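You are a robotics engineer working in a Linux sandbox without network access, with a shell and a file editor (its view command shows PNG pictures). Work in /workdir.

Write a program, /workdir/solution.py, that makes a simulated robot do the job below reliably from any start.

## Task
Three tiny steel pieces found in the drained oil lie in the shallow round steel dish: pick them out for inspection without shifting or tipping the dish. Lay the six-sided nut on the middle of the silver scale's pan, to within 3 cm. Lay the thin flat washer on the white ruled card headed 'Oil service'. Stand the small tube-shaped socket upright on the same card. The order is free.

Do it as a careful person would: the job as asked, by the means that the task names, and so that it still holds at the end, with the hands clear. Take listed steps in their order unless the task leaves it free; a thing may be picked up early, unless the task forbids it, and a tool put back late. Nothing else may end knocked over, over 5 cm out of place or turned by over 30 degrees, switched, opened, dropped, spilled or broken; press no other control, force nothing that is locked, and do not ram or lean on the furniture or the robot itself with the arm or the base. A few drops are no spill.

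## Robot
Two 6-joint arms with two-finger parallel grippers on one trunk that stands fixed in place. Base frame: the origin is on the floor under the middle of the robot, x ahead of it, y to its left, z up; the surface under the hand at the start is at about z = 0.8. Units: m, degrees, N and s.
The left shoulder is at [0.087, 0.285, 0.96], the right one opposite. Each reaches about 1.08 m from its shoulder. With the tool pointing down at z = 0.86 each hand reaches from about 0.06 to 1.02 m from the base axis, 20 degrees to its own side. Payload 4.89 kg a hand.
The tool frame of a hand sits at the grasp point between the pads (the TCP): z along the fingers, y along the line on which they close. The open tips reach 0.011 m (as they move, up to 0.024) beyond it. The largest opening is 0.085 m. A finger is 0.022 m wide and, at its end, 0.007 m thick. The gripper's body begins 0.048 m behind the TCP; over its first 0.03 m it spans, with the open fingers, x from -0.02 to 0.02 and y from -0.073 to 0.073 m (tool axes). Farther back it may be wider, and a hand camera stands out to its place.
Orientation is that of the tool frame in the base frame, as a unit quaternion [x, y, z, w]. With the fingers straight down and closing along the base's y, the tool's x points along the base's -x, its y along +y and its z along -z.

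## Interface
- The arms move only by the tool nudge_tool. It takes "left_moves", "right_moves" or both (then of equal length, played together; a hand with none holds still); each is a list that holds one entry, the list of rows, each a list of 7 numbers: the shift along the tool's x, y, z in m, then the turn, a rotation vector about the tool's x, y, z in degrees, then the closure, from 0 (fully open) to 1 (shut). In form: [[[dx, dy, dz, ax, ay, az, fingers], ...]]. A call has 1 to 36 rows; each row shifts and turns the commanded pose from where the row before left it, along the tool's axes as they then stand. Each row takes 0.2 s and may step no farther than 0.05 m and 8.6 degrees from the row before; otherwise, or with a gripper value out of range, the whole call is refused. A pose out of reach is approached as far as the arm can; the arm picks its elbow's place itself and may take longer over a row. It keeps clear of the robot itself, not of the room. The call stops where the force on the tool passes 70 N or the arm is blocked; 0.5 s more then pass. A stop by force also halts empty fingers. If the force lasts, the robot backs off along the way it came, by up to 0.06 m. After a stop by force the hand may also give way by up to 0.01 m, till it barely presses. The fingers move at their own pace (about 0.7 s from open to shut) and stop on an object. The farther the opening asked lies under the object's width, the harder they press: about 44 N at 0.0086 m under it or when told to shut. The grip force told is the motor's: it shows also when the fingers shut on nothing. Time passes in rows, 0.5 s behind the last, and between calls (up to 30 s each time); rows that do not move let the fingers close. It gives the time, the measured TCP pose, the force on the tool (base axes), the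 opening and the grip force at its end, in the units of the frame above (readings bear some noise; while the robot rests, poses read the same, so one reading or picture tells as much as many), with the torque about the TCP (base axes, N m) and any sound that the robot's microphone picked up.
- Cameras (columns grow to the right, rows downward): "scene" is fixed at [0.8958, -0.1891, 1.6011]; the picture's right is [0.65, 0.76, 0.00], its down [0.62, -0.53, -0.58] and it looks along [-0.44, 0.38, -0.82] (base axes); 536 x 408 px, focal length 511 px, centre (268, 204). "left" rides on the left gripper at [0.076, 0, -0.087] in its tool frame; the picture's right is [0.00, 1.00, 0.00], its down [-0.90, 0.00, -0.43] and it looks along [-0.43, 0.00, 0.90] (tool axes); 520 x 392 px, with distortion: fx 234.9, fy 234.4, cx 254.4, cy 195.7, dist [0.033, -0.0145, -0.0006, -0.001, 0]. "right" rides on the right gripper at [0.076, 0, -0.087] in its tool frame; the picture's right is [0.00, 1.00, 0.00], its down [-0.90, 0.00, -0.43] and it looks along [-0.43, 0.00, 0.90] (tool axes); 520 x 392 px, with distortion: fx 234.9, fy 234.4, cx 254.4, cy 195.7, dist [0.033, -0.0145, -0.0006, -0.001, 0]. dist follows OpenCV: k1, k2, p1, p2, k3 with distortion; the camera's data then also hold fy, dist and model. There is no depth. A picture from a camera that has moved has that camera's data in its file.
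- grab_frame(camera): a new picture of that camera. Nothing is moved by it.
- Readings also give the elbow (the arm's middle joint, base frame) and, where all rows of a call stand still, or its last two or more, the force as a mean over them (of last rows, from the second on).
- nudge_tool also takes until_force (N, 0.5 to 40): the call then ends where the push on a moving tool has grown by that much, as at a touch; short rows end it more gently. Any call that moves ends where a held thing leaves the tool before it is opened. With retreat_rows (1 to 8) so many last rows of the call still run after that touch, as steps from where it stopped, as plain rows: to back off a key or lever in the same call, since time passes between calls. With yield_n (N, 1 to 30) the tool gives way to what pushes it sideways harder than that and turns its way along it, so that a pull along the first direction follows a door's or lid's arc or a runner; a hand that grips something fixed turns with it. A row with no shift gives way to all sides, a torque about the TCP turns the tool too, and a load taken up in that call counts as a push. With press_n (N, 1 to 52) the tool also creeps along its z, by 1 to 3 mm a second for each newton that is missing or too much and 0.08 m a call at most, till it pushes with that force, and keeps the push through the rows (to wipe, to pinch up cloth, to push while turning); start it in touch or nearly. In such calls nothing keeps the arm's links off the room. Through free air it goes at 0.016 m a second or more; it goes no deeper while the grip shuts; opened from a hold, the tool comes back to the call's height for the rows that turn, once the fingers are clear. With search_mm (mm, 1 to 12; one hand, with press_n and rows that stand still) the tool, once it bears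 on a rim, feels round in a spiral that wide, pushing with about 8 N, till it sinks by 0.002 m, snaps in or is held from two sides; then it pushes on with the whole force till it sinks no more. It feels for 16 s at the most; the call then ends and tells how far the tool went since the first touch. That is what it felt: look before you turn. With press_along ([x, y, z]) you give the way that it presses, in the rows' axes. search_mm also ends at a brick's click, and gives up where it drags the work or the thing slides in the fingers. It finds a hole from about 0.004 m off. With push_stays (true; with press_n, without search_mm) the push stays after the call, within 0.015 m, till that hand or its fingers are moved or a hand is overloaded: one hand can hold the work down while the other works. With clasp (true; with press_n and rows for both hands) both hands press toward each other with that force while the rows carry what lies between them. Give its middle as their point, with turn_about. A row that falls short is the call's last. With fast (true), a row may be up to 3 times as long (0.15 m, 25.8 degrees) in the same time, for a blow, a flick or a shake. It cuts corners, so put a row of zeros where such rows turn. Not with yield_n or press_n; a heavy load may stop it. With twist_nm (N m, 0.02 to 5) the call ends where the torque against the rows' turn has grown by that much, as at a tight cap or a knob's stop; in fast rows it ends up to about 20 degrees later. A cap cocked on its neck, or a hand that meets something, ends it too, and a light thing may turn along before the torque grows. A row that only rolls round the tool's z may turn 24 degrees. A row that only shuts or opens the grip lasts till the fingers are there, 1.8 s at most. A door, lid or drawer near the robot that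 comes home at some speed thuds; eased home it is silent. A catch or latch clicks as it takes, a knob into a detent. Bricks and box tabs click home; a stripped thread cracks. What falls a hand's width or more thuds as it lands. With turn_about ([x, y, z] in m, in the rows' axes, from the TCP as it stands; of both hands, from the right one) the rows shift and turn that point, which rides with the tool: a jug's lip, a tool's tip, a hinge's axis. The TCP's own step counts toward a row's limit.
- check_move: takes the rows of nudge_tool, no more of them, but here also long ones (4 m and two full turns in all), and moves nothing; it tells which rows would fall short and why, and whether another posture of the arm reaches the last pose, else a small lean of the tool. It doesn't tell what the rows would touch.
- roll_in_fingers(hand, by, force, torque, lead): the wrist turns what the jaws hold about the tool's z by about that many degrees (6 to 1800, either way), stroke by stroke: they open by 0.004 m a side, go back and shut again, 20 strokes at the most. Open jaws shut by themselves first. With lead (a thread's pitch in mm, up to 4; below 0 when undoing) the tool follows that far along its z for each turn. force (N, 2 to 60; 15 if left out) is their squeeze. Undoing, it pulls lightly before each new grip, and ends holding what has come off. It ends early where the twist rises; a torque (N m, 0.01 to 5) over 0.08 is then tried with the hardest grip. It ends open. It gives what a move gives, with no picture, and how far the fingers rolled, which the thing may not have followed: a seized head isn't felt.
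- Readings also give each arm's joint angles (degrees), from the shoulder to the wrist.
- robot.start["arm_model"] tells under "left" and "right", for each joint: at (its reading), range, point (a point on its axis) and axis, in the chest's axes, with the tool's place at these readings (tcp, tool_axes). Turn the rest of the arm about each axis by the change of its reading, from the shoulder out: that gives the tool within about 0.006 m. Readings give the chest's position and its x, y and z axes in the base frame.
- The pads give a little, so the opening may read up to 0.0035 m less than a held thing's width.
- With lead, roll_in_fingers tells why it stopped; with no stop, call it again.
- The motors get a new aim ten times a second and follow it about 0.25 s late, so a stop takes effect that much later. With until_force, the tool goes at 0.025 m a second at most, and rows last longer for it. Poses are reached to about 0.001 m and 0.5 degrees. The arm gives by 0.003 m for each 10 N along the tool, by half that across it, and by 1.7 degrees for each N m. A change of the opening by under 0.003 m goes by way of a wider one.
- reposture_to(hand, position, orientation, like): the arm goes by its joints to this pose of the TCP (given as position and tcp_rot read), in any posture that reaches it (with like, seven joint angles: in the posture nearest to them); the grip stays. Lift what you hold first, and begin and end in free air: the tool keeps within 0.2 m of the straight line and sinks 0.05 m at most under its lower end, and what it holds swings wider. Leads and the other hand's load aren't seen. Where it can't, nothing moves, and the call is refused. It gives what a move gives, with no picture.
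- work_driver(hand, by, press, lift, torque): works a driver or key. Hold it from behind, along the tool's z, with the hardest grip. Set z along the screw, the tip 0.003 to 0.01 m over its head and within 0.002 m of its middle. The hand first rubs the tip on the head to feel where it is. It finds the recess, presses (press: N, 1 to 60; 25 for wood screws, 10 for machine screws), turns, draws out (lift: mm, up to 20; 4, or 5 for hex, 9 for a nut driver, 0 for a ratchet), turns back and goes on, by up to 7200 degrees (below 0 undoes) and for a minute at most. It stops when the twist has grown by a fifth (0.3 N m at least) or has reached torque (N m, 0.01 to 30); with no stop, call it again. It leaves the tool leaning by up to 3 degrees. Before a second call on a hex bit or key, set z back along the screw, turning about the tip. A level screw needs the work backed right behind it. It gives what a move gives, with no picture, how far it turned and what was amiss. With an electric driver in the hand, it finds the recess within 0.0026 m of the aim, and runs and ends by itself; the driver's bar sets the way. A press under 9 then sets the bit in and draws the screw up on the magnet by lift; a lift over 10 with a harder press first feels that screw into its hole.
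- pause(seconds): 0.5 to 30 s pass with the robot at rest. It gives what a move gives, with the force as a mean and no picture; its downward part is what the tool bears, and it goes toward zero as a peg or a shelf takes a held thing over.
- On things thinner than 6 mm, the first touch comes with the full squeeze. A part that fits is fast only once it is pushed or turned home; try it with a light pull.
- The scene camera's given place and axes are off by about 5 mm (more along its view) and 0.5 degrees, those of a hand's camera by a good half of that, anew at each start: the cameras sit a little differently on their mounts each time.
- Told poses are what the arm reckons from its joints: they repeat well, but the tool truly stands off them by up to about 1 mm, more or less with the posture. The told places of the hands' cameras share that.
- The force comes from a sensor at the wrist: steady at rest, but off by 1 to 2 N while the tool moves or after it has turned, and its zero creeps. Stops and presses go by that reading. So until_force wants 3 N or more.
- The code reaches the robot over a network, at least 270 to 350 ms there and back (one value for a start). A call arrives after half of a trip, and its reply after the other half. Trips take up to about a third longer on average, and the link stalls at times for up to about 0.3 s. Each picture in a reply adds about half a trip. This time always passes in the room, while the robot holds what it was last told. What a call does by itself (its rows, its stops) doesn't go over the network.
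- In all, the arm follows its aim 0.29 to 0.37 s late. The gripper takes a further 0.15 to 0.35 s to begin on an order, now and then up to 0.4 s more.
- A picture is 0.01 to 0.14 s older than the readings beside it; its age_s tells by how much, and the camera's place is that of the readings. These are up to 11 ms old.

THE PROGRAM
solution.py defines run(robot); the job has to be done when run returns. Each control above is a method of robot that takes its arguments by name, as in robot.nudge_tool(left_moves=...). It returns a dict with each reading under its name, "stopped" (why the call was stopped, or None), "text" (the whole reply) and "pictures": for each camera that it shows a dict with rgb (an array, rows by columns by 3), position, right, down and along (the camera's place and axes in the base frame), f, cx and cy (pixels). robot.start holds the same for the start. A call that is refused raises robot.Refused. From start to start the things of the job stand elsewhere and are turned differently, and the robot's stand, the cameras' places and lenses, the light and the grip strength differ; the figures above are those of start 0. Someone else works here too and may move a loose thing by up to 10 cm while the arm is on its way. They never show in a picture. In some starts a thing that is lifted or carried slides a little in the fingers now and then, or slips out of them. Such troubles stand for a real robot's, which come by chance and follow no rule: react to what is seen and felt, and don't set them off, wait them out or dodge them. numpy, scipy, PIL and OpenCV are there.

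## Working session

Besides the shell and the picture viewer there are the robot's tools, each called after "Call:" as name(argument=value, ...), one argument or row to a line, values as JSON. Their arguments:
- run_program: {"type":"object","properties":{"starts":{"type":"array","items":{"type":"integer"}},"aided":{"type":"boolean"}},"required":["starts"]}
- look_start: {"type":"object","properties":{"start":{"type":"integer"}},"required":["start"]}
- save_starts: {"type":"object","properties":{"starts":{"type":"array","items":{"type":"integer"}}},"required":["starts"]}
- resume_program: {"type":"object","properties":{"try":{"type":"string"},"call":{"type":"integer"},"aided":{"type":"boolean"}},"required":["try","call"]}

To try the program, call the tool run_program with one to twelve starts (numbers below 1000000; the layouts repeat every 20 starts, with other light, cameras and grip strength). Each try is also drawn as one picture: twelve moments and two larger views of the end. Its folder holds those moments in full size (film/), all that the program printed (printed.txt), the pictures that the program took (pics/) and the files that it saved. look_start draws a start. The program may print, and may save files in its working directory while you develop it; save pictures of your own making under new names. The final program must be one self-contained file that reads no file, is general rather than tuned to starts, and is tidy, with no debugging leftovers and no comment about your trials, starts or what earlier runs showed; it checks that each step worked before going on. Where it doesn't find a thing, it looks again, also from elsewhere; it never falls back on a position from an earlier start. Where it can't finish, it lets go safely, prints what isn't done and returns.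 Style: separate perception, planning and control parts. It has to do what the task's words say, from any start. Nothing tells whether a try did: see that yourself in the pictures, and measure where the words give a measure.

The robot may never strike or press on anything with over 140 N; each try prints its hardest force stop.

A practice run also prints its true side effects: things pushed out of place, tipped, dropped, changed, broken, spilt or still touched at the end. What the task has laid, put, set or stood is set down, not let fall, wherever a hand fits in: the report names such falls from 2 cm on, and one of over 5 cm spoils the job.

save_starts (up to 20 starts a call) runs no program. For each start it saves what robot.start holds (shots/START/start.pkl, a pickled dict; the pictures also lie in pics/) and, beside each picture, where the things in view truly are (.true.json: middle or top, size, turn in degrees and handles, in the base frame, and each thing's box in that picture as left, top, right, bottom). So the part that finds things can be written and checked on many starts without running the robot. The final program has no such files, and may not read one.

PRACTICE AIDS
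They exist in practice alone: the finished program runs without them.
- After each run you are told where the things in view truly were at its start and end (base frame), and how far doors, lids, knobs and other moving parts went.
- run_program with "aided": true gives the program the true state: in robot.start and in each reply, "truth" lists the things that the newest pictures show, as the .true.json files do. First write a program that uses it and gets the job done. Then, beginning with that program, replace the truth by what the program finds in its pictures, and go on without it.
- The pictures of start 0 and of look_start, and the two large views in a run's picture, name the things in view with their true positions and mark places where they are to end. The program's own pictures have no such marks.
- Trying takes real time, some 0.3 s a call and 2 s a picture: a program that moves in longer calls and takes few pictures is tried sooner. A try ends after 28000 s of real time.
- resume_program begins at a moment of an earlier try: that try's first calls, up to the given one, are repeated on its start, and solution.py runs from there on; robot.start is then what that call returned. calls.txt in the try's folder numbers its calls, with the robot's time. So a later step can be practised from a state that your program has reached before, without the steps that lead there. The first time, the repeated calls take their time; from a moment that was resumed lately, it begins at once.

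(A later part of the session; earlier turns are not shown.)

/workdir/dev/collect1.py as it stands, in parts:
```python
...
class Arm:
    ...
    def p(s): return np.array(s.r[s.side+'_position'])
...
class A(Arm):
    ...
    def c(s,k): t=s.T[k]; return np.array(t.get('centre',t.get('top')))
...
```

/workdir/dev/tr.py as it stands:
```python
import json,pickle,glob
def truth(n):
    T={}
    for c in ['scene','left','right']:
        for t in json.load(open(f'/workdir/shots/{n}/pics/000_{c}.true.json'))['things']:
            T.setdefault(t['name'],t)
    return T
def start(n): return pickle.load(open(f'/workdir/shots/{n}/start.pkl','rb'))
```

Call:
run_program(
  starts=[22,24,25,27],
  aided=true,
)

```text
start 22: the program ran to its end; ended at 377 s after 199 calls; force stops 0; side effects: none; picture: runs/005_start22/film.png
truly, at the start (base frame, m): nut middle [0.467, 0.025, 0.818], turned -90.0 degrees; kitchen scale pan top [0.725, 0.2, 0.818], turned -90.0 degrees; washer middle [0.487, 0.075, 0.815], turned -90.0 degrees; index card middle [0.45, 0.256, 0.801], turned -15.0 degrees; wrench socket middle [0.437, 0.065, 0.828], turned -90.0 degrees; steel parts dish middle [0.467, 0.05, 0.821], turned -90.0 degrees; short tape strip middle [0.737, -0.26, 0.868], turned -93.0 degrees; long tape strip middle [0.788, -0.252, 0.868], turned -93.0 degrees; taped engine oil bottle middle [0.795, -0.233, 0.835], turned -93.0 degrees; kinked tape strip middle [0.812, -0.262, 0.867], turned -93.0 degrees; measuring jug middle [0.707, 0.42, 0.872], turned 110.0 degrees; oil type note middle [0.711, -0.334, 0.8], its own corners [[0.689, -0.286, 0.8], [0.688, -0.382, 0.802], [0.733, -0.383, 0.8], [0.734, -0.287, 0.8]], 100% lying open; kitchen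 scale tare button middle [0.621, 0.145, 0.819], slid to -0.0 (shut 0.0, open 0.002); long funnel middle [0.784, -0.358, 0.824], turned 118.0 degrees; kitchen scale middle [0.707, 0.2, 0.809], turned -90.0 degrees; oil bottle cap middle [0.907, -0.224, 0.835], turned -93.0 degrees
truly, at the end (base frame, m): nut middle [0.467, 0.025, 0.818], turned -90.0 degrees; washer middle [0.487, 0.075, 0.815], turned -115.0 degrees; index card middle [0.45, 0.256, 0.801], turned -15.0 degrees; wrench socket middle [0.466, 0.055, 0.828], turned -86.0 degrees; steel parts dish middle [0.467, 0.05, 0.821], turned -90.0 degrees; kitchen scale middle [0.707, 0.2, 0.809], turned -90.0 degrees; short tape strip middle [0.737, -0.26, 0.868], turned -93.0 degrees; oil type note middle [0.711, -0.334, 0.8], its own corners [[0.689, -0.286, 0.8], [0.688, -0.382, 0.802], [0.733, -0.383, 0.8], [0.734, -0.287, 0.8]], 100% lying open; taped engine oil bottle middle [0.795, -0.233, 0.835], turned -93.0 degrees; long tape strip middle [0.788, -0.252, 0.868], turned -93.0 degrees
truly, parts that move: kitchen scale tare button slides from 0 (shut) to 2 (open) mm: -0 at the start, -0 to -0 on the way, -0 at the end

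start 24: the program ran to its end; ended at 354 s after 198 calls; force stops 0; side effects: none; picture: runs/005_start24/film.png
truly, at the start (base frame, m): nut middle [0.558, 0.025, 0.818], turned -90.0 degrees; kitchen scale pan top [0.816, 0.2, 0.818], turned -90.0 degrees; washer middle [0.578, 0.075, 0.815], turned -90.0 degrees; index card middle [0.513, 0.354, 0.801], turned 122.0 degrees; wrench socket middle [0.528, 0.065, 0.828], turned -90.0 degrees; steel parts dish middle [0.558, 0.05, 0.821], turned -90.0 degrees; short tape strip middle [0.687, -0.26, 0.868], turned -93.0 degrees; long tape strip middle [0.738, -0.252, 0.868], turned -93.0 degrees; taped engine oil bottle middle [0.745, -0.233, 0.835], turned -93.0 degrees; kitchen scale tare button middle [0.712, 0.145, 0.819], slid to -0.0 (shut 0.0, open 0.002); oil type note middle [0.661, -0.334, 0.8], its own corners [[0.639, -0.286, 0.8], [0.638, -0.382, 0.802], [0.683, -0.383, 0.8], [0.684, -0.287, 0.8]], 100% lying open; measuring jug middle [0.798, 0.42, 0.872], turned 110.0 degrees; oil bottle cap middle [0.857, -0.224, 0.835], turned -93.0 degrees; long funnel middle [0.734, -0.358, 0.824], turned 118.0 degrees
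truly, at the end (base frame, m): nut middle [0.558, 0.025, 0.818], turned -90.0 degrees; kitchen scale pan top [0.816, 0.2, 0.818], turned -90.0 degrees; washer middle [0.578, 0.075, 0.815], turned -85.0 degrees; index card middle [0.513, 0.354, 0.801], turned 122.0 degrees; wrench socket middle [0.533, 0.035, 0.828], turned -89.0 degrees; steel parts dish middle [0.558, 0.05, 0.821], turned -90.0 degrees; kitchen scale tare button middle [0.712, 0.145, 0.819], slid to -0.0 (shut 0.0, open 0.002); kitchen scale middle [0.798, 0.2, 0.809], turned -90.0 degrees; taped engine oil bottle middle [0.745, -0.233, 0.835], turned -93.0 degrees; short tape strip middle [0.687, -0.26, 0.868], turned -93.0 degrees; long tape strip middle [0.738, -0.252, 0.868], turned -93.0 degrees; oil type note middle [0.661, -0.334, 0.8], its own corners [[0.639, -0.286, 0.8], [0.638, -0.382, 0.802], [0.683, -0.383, 0.8], [0.684, -0.287, 0.8]], 100% lying open; kinked tape strip middle [0.762, -0.262, 0.867], turned -93.0 degrees; measuring jug middle [0.798, 0.42, 0.872], turned 110.0 degrees; oil bottle cap middle [0.857, -0.224, 0.835], turned -93.0 degrees; long funnel middle [0.734, -0.358, 0.824], turned 118.0 degrees
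truly, parts that move: kitchen scale tare button slides from 0 (shut) to 2 (open) mm: -0 at the start, -0 to -0 on the way, -0 at the end

start 25: the program ran to its end; ended at 7 s after 4 calls; force stops 0; side effects: none; picture: runs/005_start25/film.png
truly, at the start (base frame, m): nut middle [0.431, 0.025, 0.818], turned -90.0 degrees; kitchen scale pan top [0.689, 0.2, 0.818], turned -90.0 degrees; washer middle [0.451, 0.075, 0.815], turned -90.0 degrees; index card middle [0.447, 0.216, 0.801], turned -13.0 degrees; wrench socket middle [0.401, 0.065, 0.828], turned -90.0 degrees; steel parts dish middle [0.431, 0.05, 0.821], turned -90.0 degrees; short tape strip middle [0.737, -0.26, 0.868], turned -93.0 degrees; measuring jug middle [0.671, 0.42, 0.872], turned 110.0 degrees; long tape strip middle [0.788, -0.252, 0.868], turned -93.0 degrees; taped engine oil bottle middle [0.795, -0.233, 0.835], turned -93.0 degrees; kinked tape strip middle [0.812, -0.262, 0.867], turned -93.0 degrees; oil type note middle [0.711, -0.334, 0.8], its own corners [[0.689, -0.286, 0.8], [0.688, -0.382, 0.802], [0.733, -0.383, 0.8], [0.734, -0.287, 0.8]], 100% lying open; kitchen scale tare button middle [0.585, 0.145, 0.819], slid to -0.0 (shut 0.0, open 0.002); kitchen scale middle [0.671, 0.2, 0.809], turned -90.0 degrees; long funnel middle [0.784, -0.358, 0.824], turned 118.0 degrees; oil bottle cap middle [0.907, -0.224, 0.835], turned -93.0 degrees
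truly, at the end (base frame, m): nut middle [0.431, 0.025, 0.818], turned -90.0 degrees; kitchen scale pan top [0.689, 0.2, 0.818], turned -90.0 degrees; washer middle [0.423, 0.084, 0.815], turned -93.0 degrees; index card middle [0.447, 0.216, 0.801], turned -13.0 degrees; wrench socket middle [0.401, 0.065, 0.828], turned -90.0 degrees; steel parts dish middle [0.431, 0.05, 0.821], turned -90.0 degrees; kitchen scale tare button middle [0.585, 0.145, 0.819], slid to -0.0 (shut 0.0, open 0.002); kitchen scale middle [0.671, 0.2, 0.809], turned -90.0 degrees; short tape strip middle [0.737, -0.26, 0.868], turned -93.0 degrees; measuring jug middle [0.671, 0.42, 0.872], turned 110.0 degrees; oil type note middle [0.711, -0.334, 0.8], its own corners [[0.689, -0.286, 0.8], [0.688, -0.382, 0.802], [0.733, -0.383, 0.8], [0.734, -0.287, 0.8]], 100% lying open; long tape strip middle [0.788, -0.252, 0.868], turned -93.0 degrees; taped engine oil bottle middle [0.795, -0.233, 0.835], turned -93.0 degrees
truly, parts that move: kitchen scale tare button slides from 0 (shut) to 2 (open) mm: -0 at the start, -0 to -0 on the way, -0 at the end

start 27: the program ran to its end; ended at 379 s after 200 calls; force stops 0; side effects: none; picture: runs/005_start27/film.png
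truly, at the start (base frame, m): nut middle [0.495, 0.075, 0.818], turned -90.0 degrees; kitchen scale pan top [0.753, 0.25, 0.818], turned -90.0 degrees; washer middle [0.515, 0.125, 0.815], turned -90.0 degrees; index card middle [0.459, 0.343, 0.801], turned 169.0 degrees; wrench socket middle [0.465, 0.115, 0.828], turned -90.0 degrees; steel parts dish middle [0.495, 0.1, 0.821], turned -90.0 degrees; short tape strip middle [0.737, -0.21, 0.868], turned -93.0 degrees; measuring jug middle [0.735, 0.47, 0.872], turned 110.0 degrees; kitchen scale tare button middle [0.649, 0.195, 0.819], slid to -0.0 (shut 0.0, open 0.002); taped engine oil bottle middle [0.795, -0.183, 0.835], turned -93.0 degrees; long tape strip middle [0.788, -0.202, 0.868], turned -93.0 degrees; kinked tape strip middle [0.812, -0.212, 0.867], turned -93.0 degrees; oil type note middle [0.711, -0.284, 0.8], its own corners [[0.689, -0.236, 0.8], [0.688, -0.332, 0.802], [0.733, -0.333, 0.8], [0.734, -0.237, 0.8]], 100% lying open; kitchen scale middle [0.735, 0.25, 0.809], turned -90.0 degrees; long funnel middle [0.784, -0.308, 0.824], turned 118.0 degrees; oil bottle cap middle [0.907, -0.174, 0.835], turned -93.0 degrees
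truly, at the end (base frame, m): nut middle [0.495, 0.075, 0.818], turned -90.0 degrees; kitchen scale pan top [0.753, 0.25, 0.818], turned -90.0 degrees; washer middle [0.516, 0.125, 0.815], turned -85.0 degrees; index card middle [0.459, 0.343, 0.801], turned 169.0 degrees; wrench socket middle [0.465, 0.115, 0.828], turned -90.0 degrees; steel parts dish middle [0.495, 0.1, 0.821], turned -90.0 degrees; kitchen scale tare button middle [0.649, 0.195, 0.819], slid to -0.0 (shut 0.0, open 0.002); kitchen scale middle [0.735, 0.25, 0.809], turned -90.0 degrees; taped engine oil bottle middle [0.795, -0.183, 0.835], turned -93.0 degrees; short tape strip middle [0.737, -0.21, 0.868], turned -93.0 degrees; measuring jug middle [0.735, 0.47, 0.872], turned 110.0 degrees; oil type note middle [0.711, -0.284, 0.8], its own corners [[0.689, -0.236, 0.8], [0.688, -0.332, 0.802], [0.733, -0.333, 0.8], [0.734, -0.237, 0.8]], 100% lying open; long tape strip middle [0.788, -0.202, 0.868], turned -93.0 degrees
truly, parts that move: kitchen scale tare button slides from 0 (shut) to 2 (open) mm: -0 at the start, -0 to -0 on the way, -0 at the end
```

```bash
cd /workdir; for d in runs/005*; do echo $d; cut -d' ' -f1,2 $d/log.txt | sort | uniq -c | tr '\n' ';'; echo; grep -n False $d/log.txt; done; head -12 runs/005_start25/log.txt
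```

```text
runs/005_start22
      1 direct False;      6 direct True;      7 direct_press True;      7 ramp True;      7 ramp_press True;
1:direct False zt 0.8372 e [ 0.4 -0.6] tilt [-0.1  -0.05] (0.0235, 27.4, 1.9, np.float64(0.7), 0) -32.8 0 -112.0 [0.467, 0.05, 0.821]
runs/005_start24
      7 direct True;      2 direct_press False;      5 direct_press True;      7 ramp True;      7 ramp_press True;
16:direct_press False zt 0.8381 e [-0.2 -1.7] tilt [-0.3   0.37] (0.0195, 3.4, 6.9, np.float64(3.2), 5) -26.7 0 -85.0 [0.558, 0.05, 0.821]
28:direct_press False zt 0.8381 e [-0.1  1. ] tilt [-0.35  0.21] (0.0195, 3.7, 8.6, np.float64(3.1), 5) -26.6 0 -85.0 [0.558, 0.05, 0.821]
runs/005_start25

runs/005_start27
      7 direct True;      7 direct_press True;      7 ramp True;      7 ramp_press True;
```

```bash
cd /workdir; cat > dev/ortho.py <<'E'
import pickle,numpy as np,cv2,glob
def load(d): return pickle.load(open(d+'/views.pkl','rb'))
def proj(pic,P):
    A=np.array([pic['right'],pic['down'],pic['along']]); q=(P-pic['position'])@A.T
    x,y=q[...,0]/q[...,2],q[...,1]/q[...,2]
    if 'dist' in pic:
        k1,k2,p1,p2,k3=pic['dist']; r=x*x+y*y; g=1+k1*r+k2*r*r
        x,y=x*g+2*p1*x*y+p2*(r+2*x*x),y*g+p1*(r+2*y*y)+2*p2*x*y
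    return (pic['f']*x+pic['cx']).astype('f4'),(pic.get('fy',pic['f'])*y+pic['cy']).astype('f4')
def ortho(pic,c,z,half,n):
    a=np.linspace(-half,half,n); X,Y=np.meshgrid(a,a,indexing='ij')
    u,v=proj(pic,np.stack([X+c[0],Y+c[1],X*0+z],-1))
    return cv2.remap(pic['rgb'],u,v,cv2.INTER_CUBIC)
def save(rows,f='/workdir/dev/m.png',g=0.8):
    w=max(len(r) for r in rows); rows=[list(r)+[r[0]*0]*(w-len(r)) for r in rows]
    M=np.vstack([np.hstack(r) for r in rows]); cv2.imwrite(f,(255*(M[...,::-1]/255.)**g).astype('u1'))
E
cd dev; python -c "
from ortho import *
cols=[]
for d in sorted(glob.glob('../runs/004*'))[:10]:
    V=[v for v in load(d) if v['tag']=='dish']
    cols.append([ortho(v['pic'],v['T']['steel parts dish']['centre'],0.816,0.07,240) for v in V])
save([cols[i]+cols[i+1] for i in range(0,10,2)])
"
```

```text
(no output)
```

View /workdir/dev/m.png

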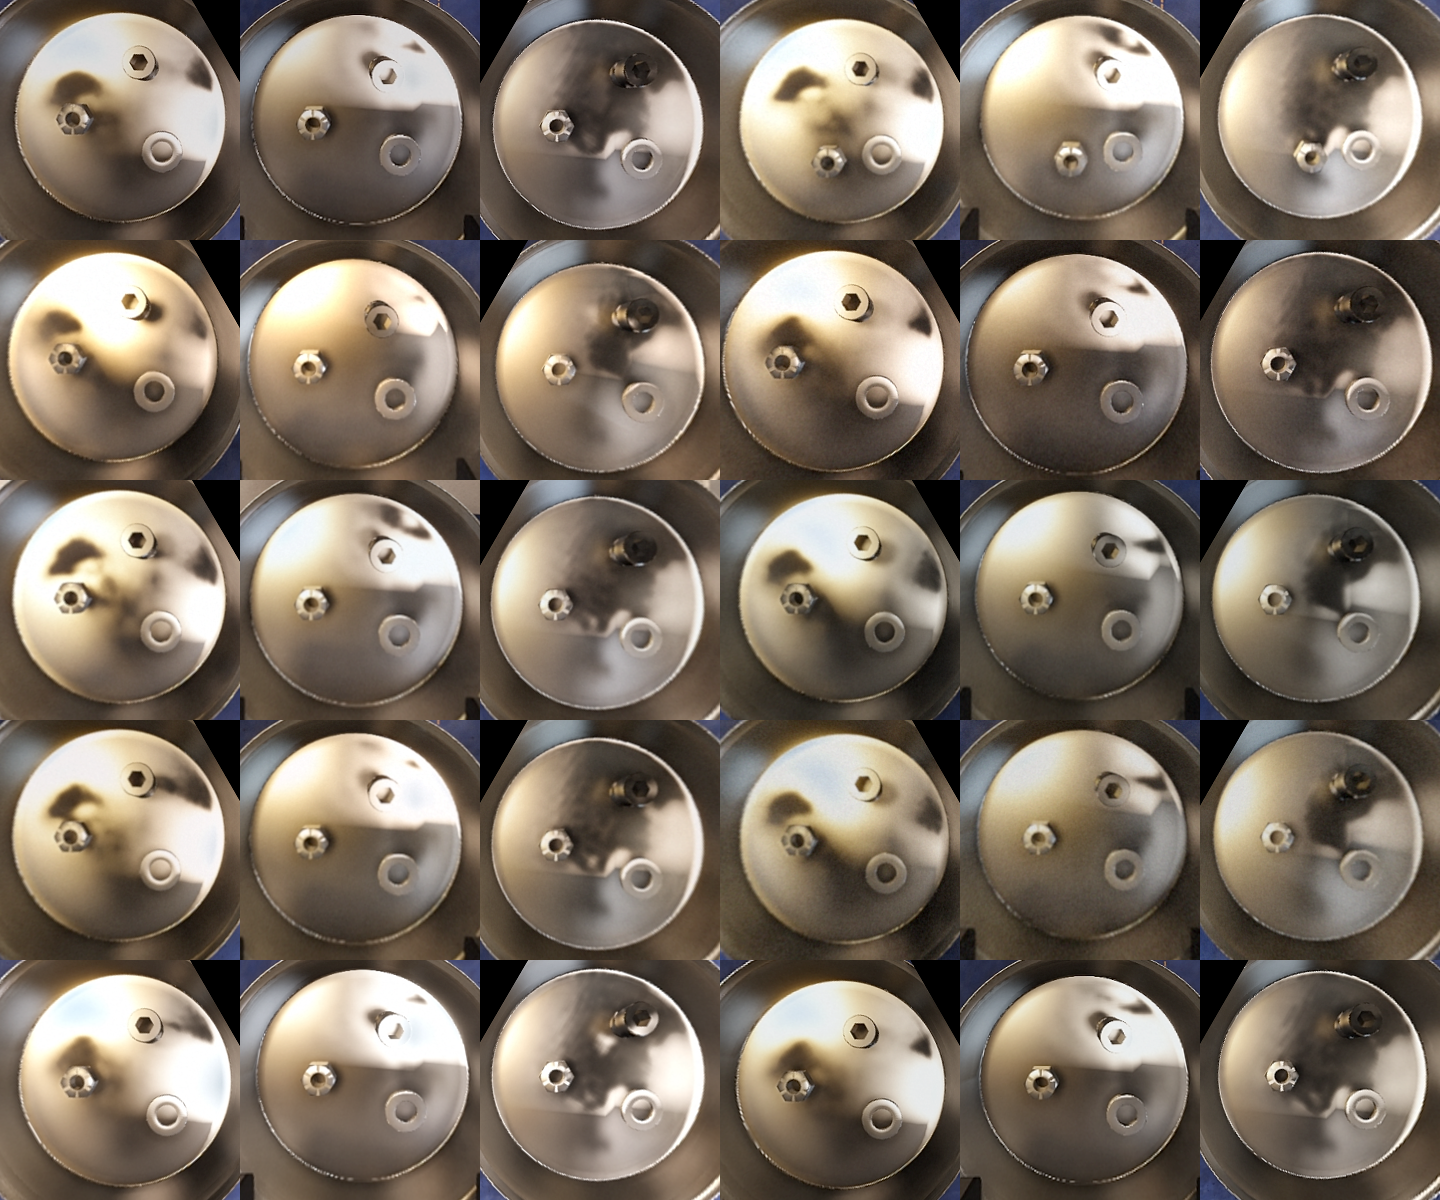

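```bash
cd /workdir/dev; python -c "
from ortho import *
def crop(v,name,h=36):
    u,w=proj(v['pic'],np.array(v['T'][name]['centre'])); 
    im=cv2.getRectSubPix(v['pic']['rgb'],(2*h,2*h),(float(u),float(w)))
    im=cv2.resize(im,(250,250),interpolation=cv2.INTER_CUBIC); cv2.putText(im,v['tag'],(2,12),0,0.4,(255,0,0)); return im
V=load('../runs/004_start26'); S='wrench socket'
a=[crop(v,S) for v in V if S in v['tag'] and v['cam']=='left']
V=load('../runs/004_start21')
b=[crop(v,S) for v in V if S in v['tag'] and v['cam']=='left']+[crop(v,'washer') for v in V if v['tag'] in('done washer','carry washer')]
V=load('../runs/004_start22')
b+=[crop(v,'nut') for v in V if v['tag'] in ('lost nut','losthi nut','done nut')]
V=load('../runs/004_start28')
b+=[crop(v,S) for v in V if v['tag'] in ('carry '+S,)]
a+=b
save([a[i:i+6] for i in range(0,len(a),6)])
"
```

```text
(no output)
```

View /workdir/dev/m.png

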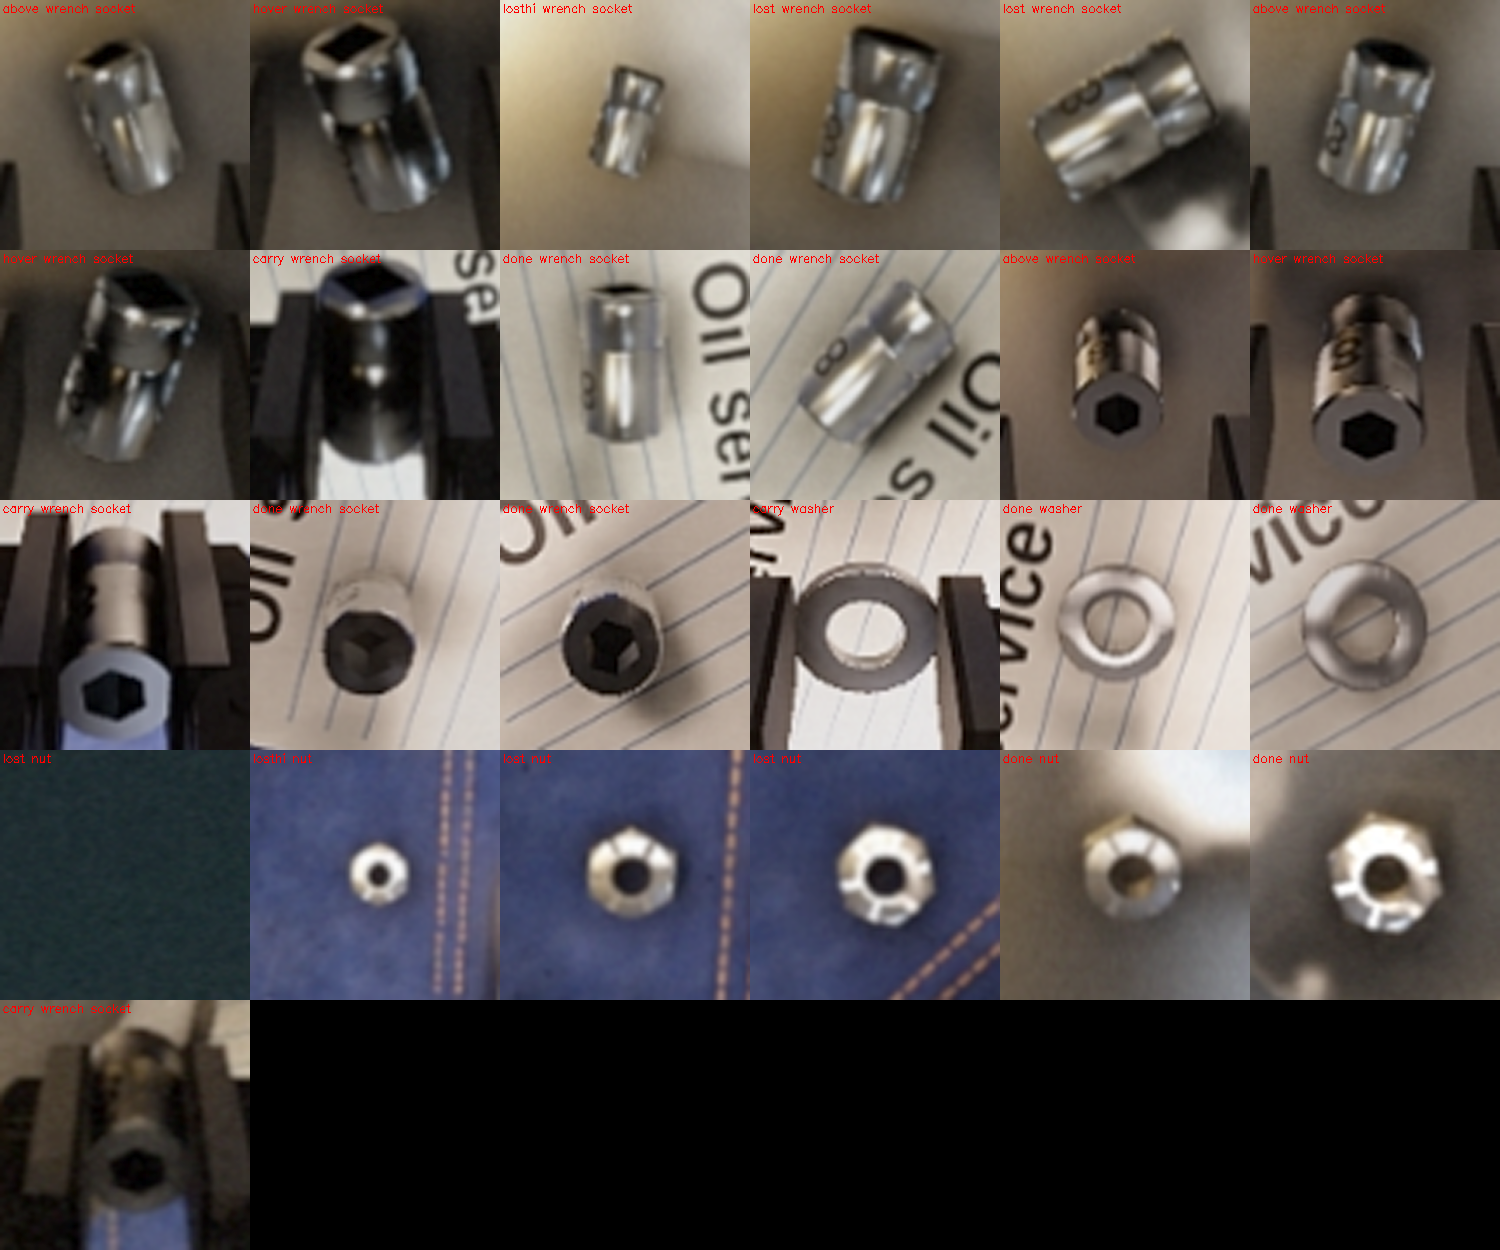

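```bash
cd /workdir/dev; python -c "
from ortho import *
from tr import *
def blue(rgb):
    im=cv2.GaussianBlur(rgb.astype('f4'),(0,0),1.2)
    b=(im[...,2]-im[...,0])/(im[...,2]+im[...,0]+6)
    return cv2.applyColorMap(np.clip((b+0.1)/0.6*255,0,255).astype('u1'),cv2.COLORMAP_JET)[...,::-1]
R=lambda im:cv2.resize(im,(380,290),interpolation=cv2.INTER_AREA)
rows=[[R(blue(start(n)['pictures']['scene']['rgb'])) for n in (3,6,13,18)]]
V=[load('../runs/004_start%d'%n) for n in (23,24,28,29)]
rows+=[[R(v[4]['pic']['rgb']) for v in V],[R(blue(v[4]['pic']['rgb'])) for v in V],[R(v[3]['pic']['rgb']) for v in V]]
save(rows,g=1)
"
```

```text
(no output)
```

View /workdir/dev/m.png

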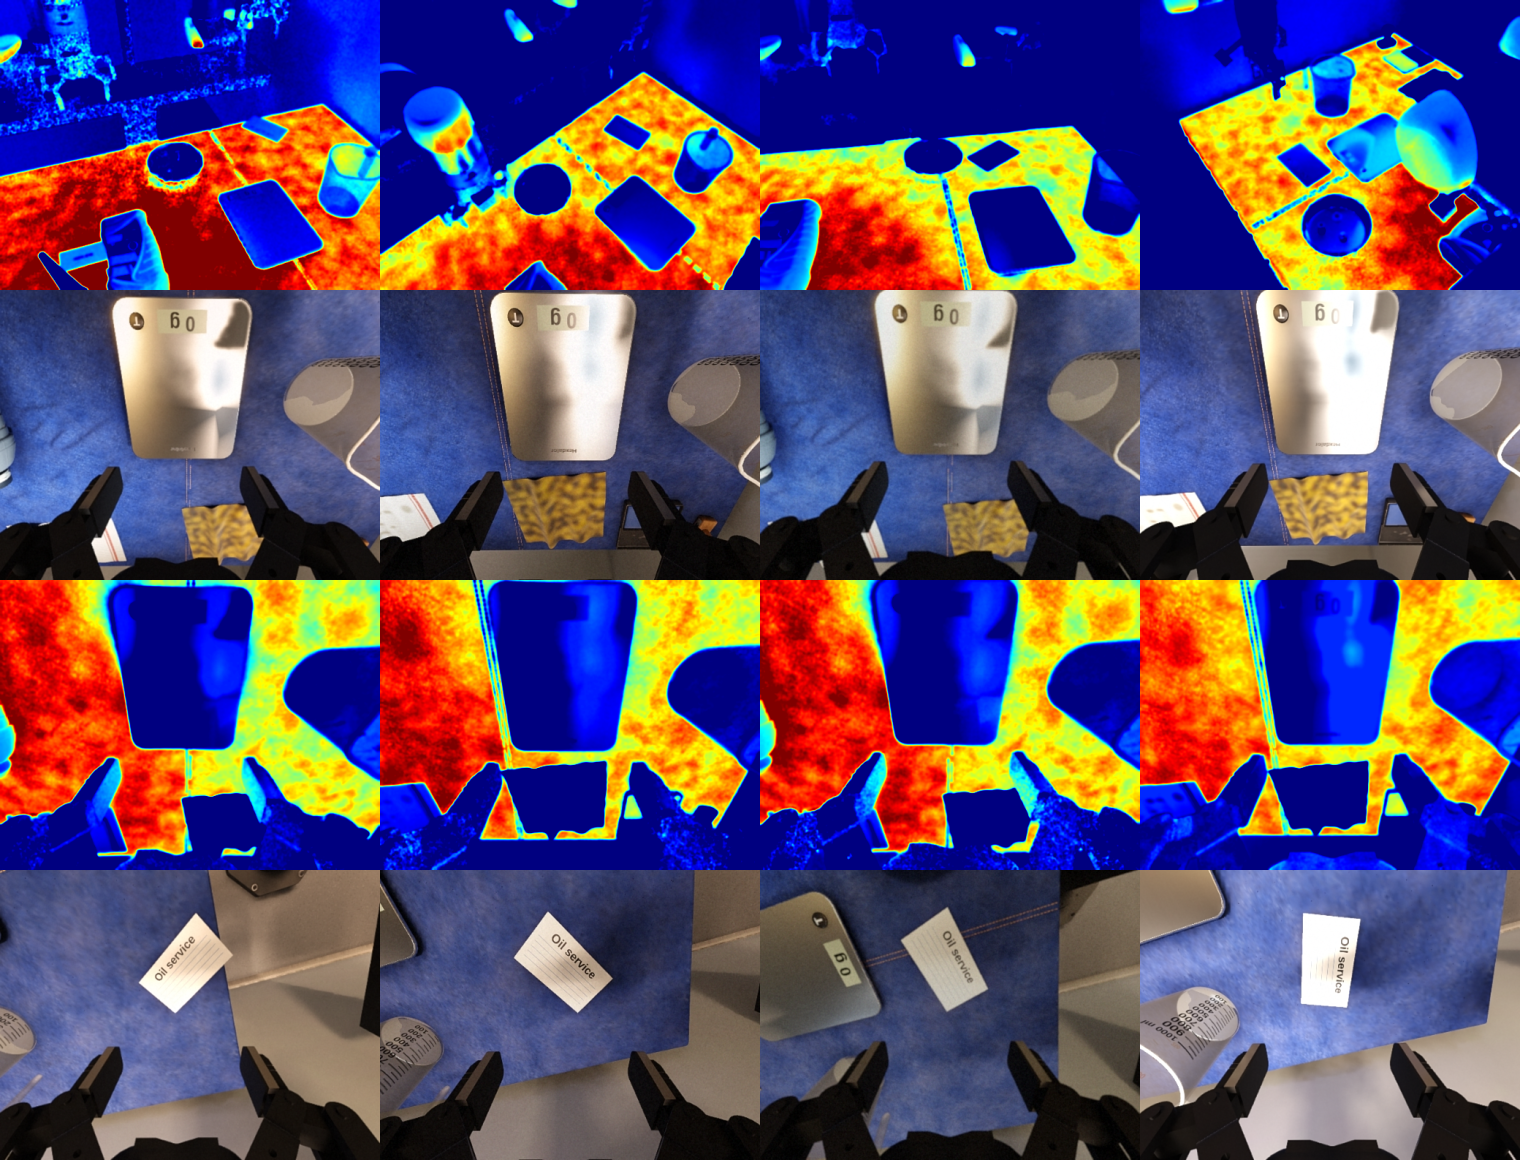

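```bash
mkdir -p /workdir/src; cd /workdir/src; cat > a_facts.py <<'E'
"""Pick a nut, a washer and a socket out of a steel dish and lay them out for inspection.

The nut goes on the middle of the scale's pan; the washer and the upright socket go on the card.
Lengths are in metres, angles in degrees, and places in the robot's base frame.
"""
from dataclasses import dataclass, field, replace
from functools import cached_property, lru_cache
from itertools import product

import cv2
import numpy as np
from scipy.optimize import least_squares
from scipy.spatial.transform import Rotation

# ======================================================================================
# The things and the hand
# ======================================================================================

TABLE_Z = 0.8
WORK_CENTRE, WORK_REACH = np.array([0.62, 0.12]), 0.5
UP = np.array([0.0, 0.0, 1.0])


@dataclass(frozen=True)
class Fixture:
    """A large thing whose outline, `height` over the table, is a rounded rectangle."""
    name: str
    half_size: tuple
    corner: float
    height: float
    symmetry: float


@dataclass(frozen=True)
class Piece:
    """A small bored prism, round if it has no flats, and the opening asked to hold it."""
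    name: str
    width: float
    height: float
    bore: float
    flats: int
    squeeze: float


DISH = Fixture("dish", (0.074, 0.074), 0.074, 0.041, 0)
CARD = Fixture("card", (0.0635, 0.038), 0.0, 0.002, 180)
SCALE = Fixture("scale", (0.110, 0.085), 0.020, 0.018, 180)
DISH_FLOOR_RADIUS, DISH_FLOOR_HEIGHT = 0.059, 0.014
PAN_MIDDLE = np.array([0.018, 0.0, 0.0])
TARE_BUTTON, TARE_RADIUS = np.array([-0.086, -0.055, 0.002]), 0.010

SOCKET = Piece("socket", 0.0170, 0.0280, 0.0084, 0, 0.006)
NUT = Piece("nut", 0.0160, 0.0080, 0.0085, 6, 0.009)
WASHER = Piece("washer", 0.0240, 0.0025, 0.0130, 0, 0.019)
PIECES = (SOCKET, NUT, WASHER)
SOCKET_GROOVE = 0.010


def spin(yaw):
    return Rotation.from_euler("z", yaw, degrees=True)


def heading(angles):
    """Level unit vectors."""
    a = np.radians(angles)
    return np.stack([np.cos(a), np.sin(a), np.zeros_like(a)], axis=-1)


def unit(vector):
    return vector / np.linalg.norm(vector, axis=-1, keepdims=True)


def apart(a, b):
    """Distance as seen from above."""
    return np.linalg.norm(np.asarray(a)[..., :2] - np.asarray(b)[..., :2], axis=-1)


def at_height(xy, z):
    xy = np.asarray(xy, float)[..., :2]
    return np.concatenate([xy, np.broadcast_to(z, xy.shape[:-1])[..., None]], axis=-1)


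def disc(centre, reach, step):
    """The points of a square grid that lie within `reach` of `centre`."""
    line = np.arange(-int(reach / step), int(reach / step) + 1) * step
    offsets = np.stack(np.meshgrid(line, line), axis=-1).reshape(-1, 2)
    return np.asarray(centre)[:2] + offsets[np.linalg.norm(offsets, axis=1) <= reach + 1e-9]


@dataclass(frozen=True, eq=False)
class Sighting:
    """Where a thing was seen: the middle of a fixture's outline or of a piece's body."""
    thing: object
    centre: np.ndarray
    yaw: float
    score: float
    tipped: bool = False

    @property
    def rotation(self):
        """The thing's own axes; the top of a tipped piece points along `yaw`."""
        return Rotation.from_euler("yz", [90 * self.tipped, self.yaw], degrees=True)


def tip_reach(opening):
    """How far the fingertips stand beyond the TCP."""
    return float(np.interp(opening, [0, 0.016, 0.024, 0.038, 0.06, 0.085],
                           [0.0243, 0.0243, 0.024, 0.0228, 0.019, 0.011]))


def finger_boxes(opening):
    """One finger with its linkage: (half width, inner y, outer y, from, to behind the tip)."""
    face = opening / 2
    return [(0.011, face, face + 0.0075, 0.0, 0.018),
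            (0.0135, face, face + 0.016, 0.018, 0.029),
            (0.0135, face, face + 0.023, 0.029, 0.038),
            (0.020, face, face + 0.033, 0.038, 0.058),
            (0.020, face, 0.073, 0.058, 0.085)]
E
cat > b_perception.py <<'E'


# ======================================================================================
# Perception
# ======================================================================================

FIXTURE_SCORE = 0.55
PIECE_SCORE = 0.30


def blur(image, sigma):
    return cv2.GaussianBlur(image, (0, 0), sigma)


class View:
    """A picture freed of lens distortion, with its camera's geometry.

    `mount` corrects the told camera pose by a shift and a turn (radians) in the camera's axes;
    `fingers` holds the corners of what hides part of the picture.
    """

    def __init__(self, picture, mount=np.zeros(6), fingers=()):
        self.lens = np.array([[picture["f"], 0, picture["cx"] - 0.5],
                              [0, picture.get("fy", picture["f"]), picture["cy"] - 0.5],
                              [0, 0, 1]])
        self.rgb = np.asarray(picture["rgb"], np.float32)
        if "dist" in picture:
            maps = cv2.initUndistortRectifyMap(self.lens, np.asarray(picture["dist"], float), None,
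                                               self.lens, self.rgb.shape[1::-1], cv2.CV_32FC1)
            self.rgb = cv2.remap(self.rgb, *maps, cv2.INTER_CUBIC,
                                 borderMode=cv2.BORDER_REPLICATE).clip(0, 255)
        self.told_eye = np.asarray(picture["position"], float)
        self.told_axes = np.array([picture["right"], picture["down"], picture["along"]], float)
        self.fingers = fingers
        self.set_mount(mount)

    def set_mount(self, mount):
        self.eye = self.told_eye + mount[:3] @ self.told_axes
        self.matrix = self.lens @ Rotation.from_rotvec(mount[3:]).as_matrix().T @ self.told_axes

    def project(self, points):
        scaled = ((points - self.eye) @ self.matrix.T).astype(np.float32)
        return scaled[..., :2] / np.maximum(scaled[..., 2:], 1e-3)

    def on_plane(self, pixels, z):
        rays = np.column_stack([pixels, np.ones(len(pixels))]) @ np.linalg.inv(self.matrix).T
        return self.eye + rays * (z - self.eye[2]) / rays[:, 2:]

    def sample(self, image, points, outside=0.0):
        """The image's values at a two-dimensional array of points in the room."""
        return cv2.remap(image, self.project(points), None, cv2.INTER_LINEAR, borderValue=outside)

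    @cached_property
    def visible(self):
        hidden = np.zeros(self.rgb.shape[:2], np.uint8)
        for corners in self.fingers:
            cv2.fillConvexPoly(hidden, cv2.convexHull(self.project(corners).astype(np.int32)), 1)
        return 1 - cv2.dilate(hidden, np.ones((5, 5), np.uint8)).astype(np.float32)

    @cached_property
    def mat(self):
        """1 on the blue mat, 0 on anything else and a half where the fingers hide it."""
        red, _, blue = cv2.split(blur(self.rgb, 1.0))
        blueness = (blue - red) / (blue + red + 6)
        levels = (blueness[self.visible > 0].clip(-0.1, 0.5) * 400 + 40).astype(np.uint8)
        split = (cv2.threshold(levels, 0, 1, cv2.THRESH_OTSU)[0] - 40) / 400
        return ((blueness - split) / 0.14).clip(-0.5, 0.5) * self.visible + 0.5

    @cached_property
    def edges(self):
        """Sharp edges as vectors at twice their gradient's angle, of length up to 1."""
        grey = np.sqrt(self.rgb.mean(axis=2) + 12) * 22
        detail = blur(grey, 0.7) - blur(grey, 2.5)
        gx, gy = (cv2.Scharr(detail, cv2.CV_32F, *order) / 32 for order in ((1, 0), (0, 1)))
        energy = blur(gx * gx + gy * gy, 0.7)
        floor = 0.5 * blur(energy, 3.0) + 2 * float(np.median(energy)) + 0.1
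        doubled = blur(np.dstack([gx * gx - gy * gy, 2 * gx * gy]), 0.7)
        return doubled * (self.visible / (energy + floor))[..., None]

    def edge_support(self, centres, points, tangents):
        """For each centre, how well the picture's edges follow a wire model set there."""
        matrix = self.matrix.T
        scaled = (((centres - self.eye) @ matrix).astype(np.float32)[:, None]
                  + (points @ matrix).astype(np.float32))
        pixels = scaled[..., :2] / np.maximum(scaled[..., 2:], 1e-3)
        along = (tangents @ matrix).astype(np.float32)
        du, dv = (along[:, i] - pixels[..., i] * along[:, 2] for i in (0, 1))
        edges = cv2.remap(self.edges, pixels, None, cv2.INTER_LINEAR)
        length = np.sqrt(du * du + dv * dv) + 1e-6
        support = (edges[..., 0] * (dv * dv - du * du) - edges[..., 1] * 2 * du * dv) / length
        return support.sum(axis=1) / length.sum(axis=1)


def ring(radius, spacing=0.0016, flats=0):
    """Points and outward normals round a circle, or round a polygon with that inner radius."""
    count = 6 * max(2, round(np.pi * radius / 3 / spacing))
    angles = (np.arange(count) + 0.5) * 360 / count
    facing = (angles // (360 / flats) + 0.5) * 360 / flats if flats else angles
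    return heading(angles) * (radius / np.cos(np.radians(angles - facing)))[:, None], heading(facing)


@lru_cache(maxsize=None)
def fixture_outline(fixture, spacing):
    """Points and outward normals round a fixture, in its own axes."""
    if not fixture.symmetry:
        return ring(fixture.corner, spacing)
    points, normals = [], []
    for side in range(4):
        out, half = fixture.half_size[side % 2], fixture.half_size[1 - side % 2]
        half -= max(fixture.corner, 0.004)
        for along in np.linspace(-half, half, round(2 * half / spacing) + 1):
            points.append(out * heading(90 * side) + along * heading(90 * side + 90))
            normals.append(heading(90 * side))
    return np.array(points), np.array(normals)


def piece_edges(piece, eye):
    """Points and tangents of the edges that show from the direction `eye`, in the piece's axes."""
    rim, normals = ring(piece.width / 2, flats=piece.flats)
    bore, bore_normals = ring(piece.bore / 2, spacing=0.0012)
    near_end = UP * np.copysign(piece.height / 2, eye[2])
    front = normals @ eye > 0.15
    end_shows = abs(eye[2]) > 0.35
    arcs = [(rim + near_end, normals, front | end_shows),
            (bore + near_end, bore_normals, np.full(len(bore), end_shows))]
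    if piece is not WASHER:
        arcs.append((rim - near_end, normals, normals @ eye > 0.3))
    if piece is SOCKET:
        arcs.append((rim + UP * (SOCKET_GROOVE - piece.height / 2), normals, normals @ eye > 0.55))
    points = [p[shown] for p, _, shown in arcs]
    tangents = [np.cross(UP, n[shown]) for _, n, shown in arcs]
    if piece is not WASHER and front.any():
        sideways = rim @ np.cross(UP, eye)
        line = np.arange(0.001 - piece.height / 2, piece.height / 2, 0.0016)[:, None] * UP
        points += [rim[sideways.argmin()] + line, rim[sideways.argmax()] + line]
        tangents.append(np.tile(UP, (2 * len(line), 1)))
    return np.vstack(points), np.vstack(tangents)


def peaks(template, score, centres, yaws, count=1, spacing=0.0):
    """The best poses of a thing, at least `spacing` apart, among the given centres and yaws."""
    table = np.array([score(replace(template, yaw=yaw), centres) for yaw in yaws])
    best, found = table.max(axis=0), []
    while len(found) < count and best.max() > -np.inf:
        i = best.argmax()
        found.append(replace(template, centre=centres[i], score=float(best[i]),
                             yaw=float(yaws[table[:, i].argmax()])))
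        best[apart(centres, centres[i]) <= spacing] = -np.inf
    return found


def find_fixture(fixture, view, near=WORK_CENTRE, reach=WORK_REACH):
    """Find a fixture by its outline against the mat; None if nothing fits it."""
    z = TABLE_Z + fixture.height

    def contrast(pose, centres, margin=0.009):
        points, normals = map(pose.rotation.apply, fixture_outline(fixture, 0.016))
        inner = np.vstack([points - margin * normals, 0.5 * points[::3]])
        return (view.sample(view.mat, centres[:, None] + points + margin * normals, 0.5).mean(axis=1)
                - view.sample(view.mat, centres[:, None] + inner, 0.5).mean(axis=1))

    def fit(pose, centres):
        points, normals = map(pose.rotation.apply, fixture_outline(fixture, 0.005))
        return (0.6 * contrast(pose, centres, 0.004)
                + 0.6 * view.edge_support(centres, points, np.cross(UP, normals)))

    def polish(pose):
        for span, step, turn in ((0.008, 0.001, 1.5), (0.0012, 0.0003, 0.3)):
            yaws = pose.yaw + turn * np.arange(-4, 5) if fixture.symmetry else [0.0]
            pose, = peaks(pose, fit, at_height(disc(pose.centre, span, step), z), yaws)
        return pose

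    centres = at_height(disc(near, reach, 0.006), z)
    centres = centres[view.sample(view.mat, centres[:, None], 1.0)[:, 0] < 0.4]
    if not len(centres):
        return None
    rough = peaks(Sighting(fixture, centres[0], 0.0, 0.0), contrast, centres,
                  np.arange(0, max(fixture.symmetry, 1), 7.5), count=4, spacing=0.04)
    best = max(map(polish, rough), key=lambda pose: pose.score)
    if best.score < FIXTURE_SCORE:
        return None
    return facing_pan(best, view) if fixture is SCALE else best


def facing_pan(scale, view):
    """Of the scale's two possible headings, the one that puts the tare button where it shows."""
    points, normals = ring(TARE_RADIUS)

    def button_support(pose):
        button = pose.centre + pose.rotation.apply(TARE_BUTTON)
        centres = at_height(disc(button, 0.004, 0.001), button[2])
        return view.edge_support(centres, points, np.cross(UP, normals)).max()

    return max(scale, replace(scale, yaw=scale.yaw + 180), key=button_support)


def card_border(view, card):
    """The pixels where the white card ends, one for each point of its outline."""
    points, normals = map(card.rotation.apply, fixture_outline(CARD, 0.004))
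    steps = np.arange(-0.004, 0.004, 0.0001)
    lines = card.centre + points[:, None] + steps[:, None] * normals[:, None]
    fall = -np.gradient(view.sample(blur(view.rgb[..., 1], 0.7), lines), axis=1)
    weight = (fall - 0.5 * fall.max(axis=1, keepdims=True)).clip(1e-9)
    return view.project((lines * weight[..., None]).sum(axis=1) / weight.sum(axis=1)[:, None])


def calibrate(views, cards):
    """Find the hand camera's mount from several views of the card; also gives the misfit."""
    points, normals = fixture_outline(CARD, 0.004)
    first = cards[0]
    cards = [replace(card, yaw=first.yaw + (card.yaw - first.yaw + 90) % 180 - 90) for card in cards]
    borders = [card_border(view, card) for view, card in zip(views, cards)]
    noise, spread = 0.0002, np.array([0.004] * 3 + [0.007] * 3 + [0.0003])

    def misfit(values):
        mount, glow, (x, y, yaw) = values[:6], values[6], values[7:]
        errors = []
        for view, border in zip(views, borders):
            view.set_mount(mount)
            seen = spin(-yaw).apply(view.on_plane(border, first.centre[2]) - [x, y, 0])
            errors.append((((seen - points) * normals).sum(axis=1) - glow) / noise)
        return np.concatenate(errors + [values[:7] / spread])

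    start = np.concatenate([np.zeros(7), first.centre[:2], [first.yaw]])
    result = least_squares(misfit, start, loss="soft_l1", x_scale="jac")
    result = least_squares(misfit, result.x, loss="cauchy", x_scale="jac")
    by_view = np.abs(result.fun[:-7]).reshape(len(views), -1)
    return result.x[:6], noise * np.median(by_view, axis=1).max()
E
cat > ../dev/lib.py <<'E'
import glob as _g
for _f in sorted(_g.glob('/workdir/src/?_*.py')): exec(compile(open(_f).read(),_f,'exec'))
E
cat > ../dev/t1.py <<'E'
import lib,time
from lib import *
from tr import *
lib.FIXTURE_SCORE=-1
N={DISH:'steel parts dish',CARD:'index card',SCALE:'kitchen scale pan'}
for n in range(20):
    T=truth(n); v=View(start(n)['pictures']['scene']); t=time.time(); o=[]
    for f in N:
        s=find_fixture(f,v); c=s.centre+(s.rotation.apply(PAN_MIDDLE) if f is SCALE else 0); tt=T[N[f]]; tc=tt.get('centre',tt.get('top'))
        # runner-up with the true thing painted over
        v2=View(start(n)['pictures']['scene']); m=v2.mat.copy(); P=s.centre+s.rotation.apply(fixture_outline(f,0.005)[0]*1.15)
        cv2.fillConvexPoly(m,cv2.convexHull(v2.project(P).astype('i4')),1.0); v2.mat=m
        o.append(f"{f.name} {s.score:.2f}/{find_fixture(f,v2).score:.2f} e={apart(c,tc)*1e3:4.0f}")
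    print(n,*o,sep=' | ')
E
cd ../dev; time python t1.py
```

```text
0 | dish 0.68/0.29 e=   6 | card 0.74/0.47 e=   7 | scale 0.92/0.29 e=   6
1 | dish 0.82/0.29 e=   5 | card 1.02/0.45 e=   2 | scale 0.92/0.39 e=   5
2 | dish 0.65/0.30 e=   3 | card 0.84/0.48 e=   5 | scale 1.05/0.31 e=   3
3 | dish 0.62/0.33 e=   4 | card 0.74/0.47 e=   8 | scale 0.99/0.38 e=   3
4 | dish 0.65/0.30 e=   3 | card 0.77/0.47 e=   7 | scale 0.91/0.29 e=   3
5 | dish 0.51/0.50 e= 413 | card 0.84/0.49 e=  13 | scale 1.01/0.37 e=  13
6 | dish 0.64/0.62 e=   6 | card 0.88/0.46 e=  10 | scale 1.04/0.42 e=   7
7 | dish 0.63/0.28 e=  10 | card 0.69/0.43 e=  12 | scale 0.82/0.34 e=   9
8 | dish 0.74/0.50 e=   1 | card 0.76/0.47 e=   3 | scale 0.99/0.35 e=   4
9 | dish 0.77/0.33 e=  11 | card 0.94/0.48 e=  11 | scale 0.98/0.32 e=   9
10 | dish 0.71/0.33 e=  12 | card 0.88/0.48 e=  12 | scale 0.99/0.31 e=  16
11 | dish 0.60/0.51 e=   4 | card 0.80/0.48 e=   5 | scale 0.80/0.35 e=   5
12 | dish 0.67/0.30 e=  10 | card 0.85/0.45 e=  17 | scale 0.89/0.38 e=  10
13 | dish 0.59/0.33 e=   9 | card 0.71/0.46 e=   9 | scale 0.96/0.34 e=   5
14 | dish 0.77/0.64 e=  19 | card 1.00/0.46 e=  17 | scale 0.83/0.36 e=  13
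15 | dish 0.72/0.27 e=   5 | card 0.72/0.47 e=   3 | scale 0.80/0.28 e=   3
16 | dish 0.72/0.30 e=  18 | card 0.85/0.47 e=  19 | scale 0.98/0.48 e=  16
17 | dish 0.64/0.34 e=  30 | card 0.75/0.51 e=  31 | scale 0.86/0.38 e=  28
18 | dish 0.83/0.51 e=   7 | card 1.02/0.49 e=   8 | scale 0.64/0.34 e=  12
19 | dish 0.72/0.59 e= 480 | card 0.72/0.40 e=   9 | scale 0.90/0.37 e=   6
real	0m38.680s
user	0m37.747s
sys	0m4.163s
```

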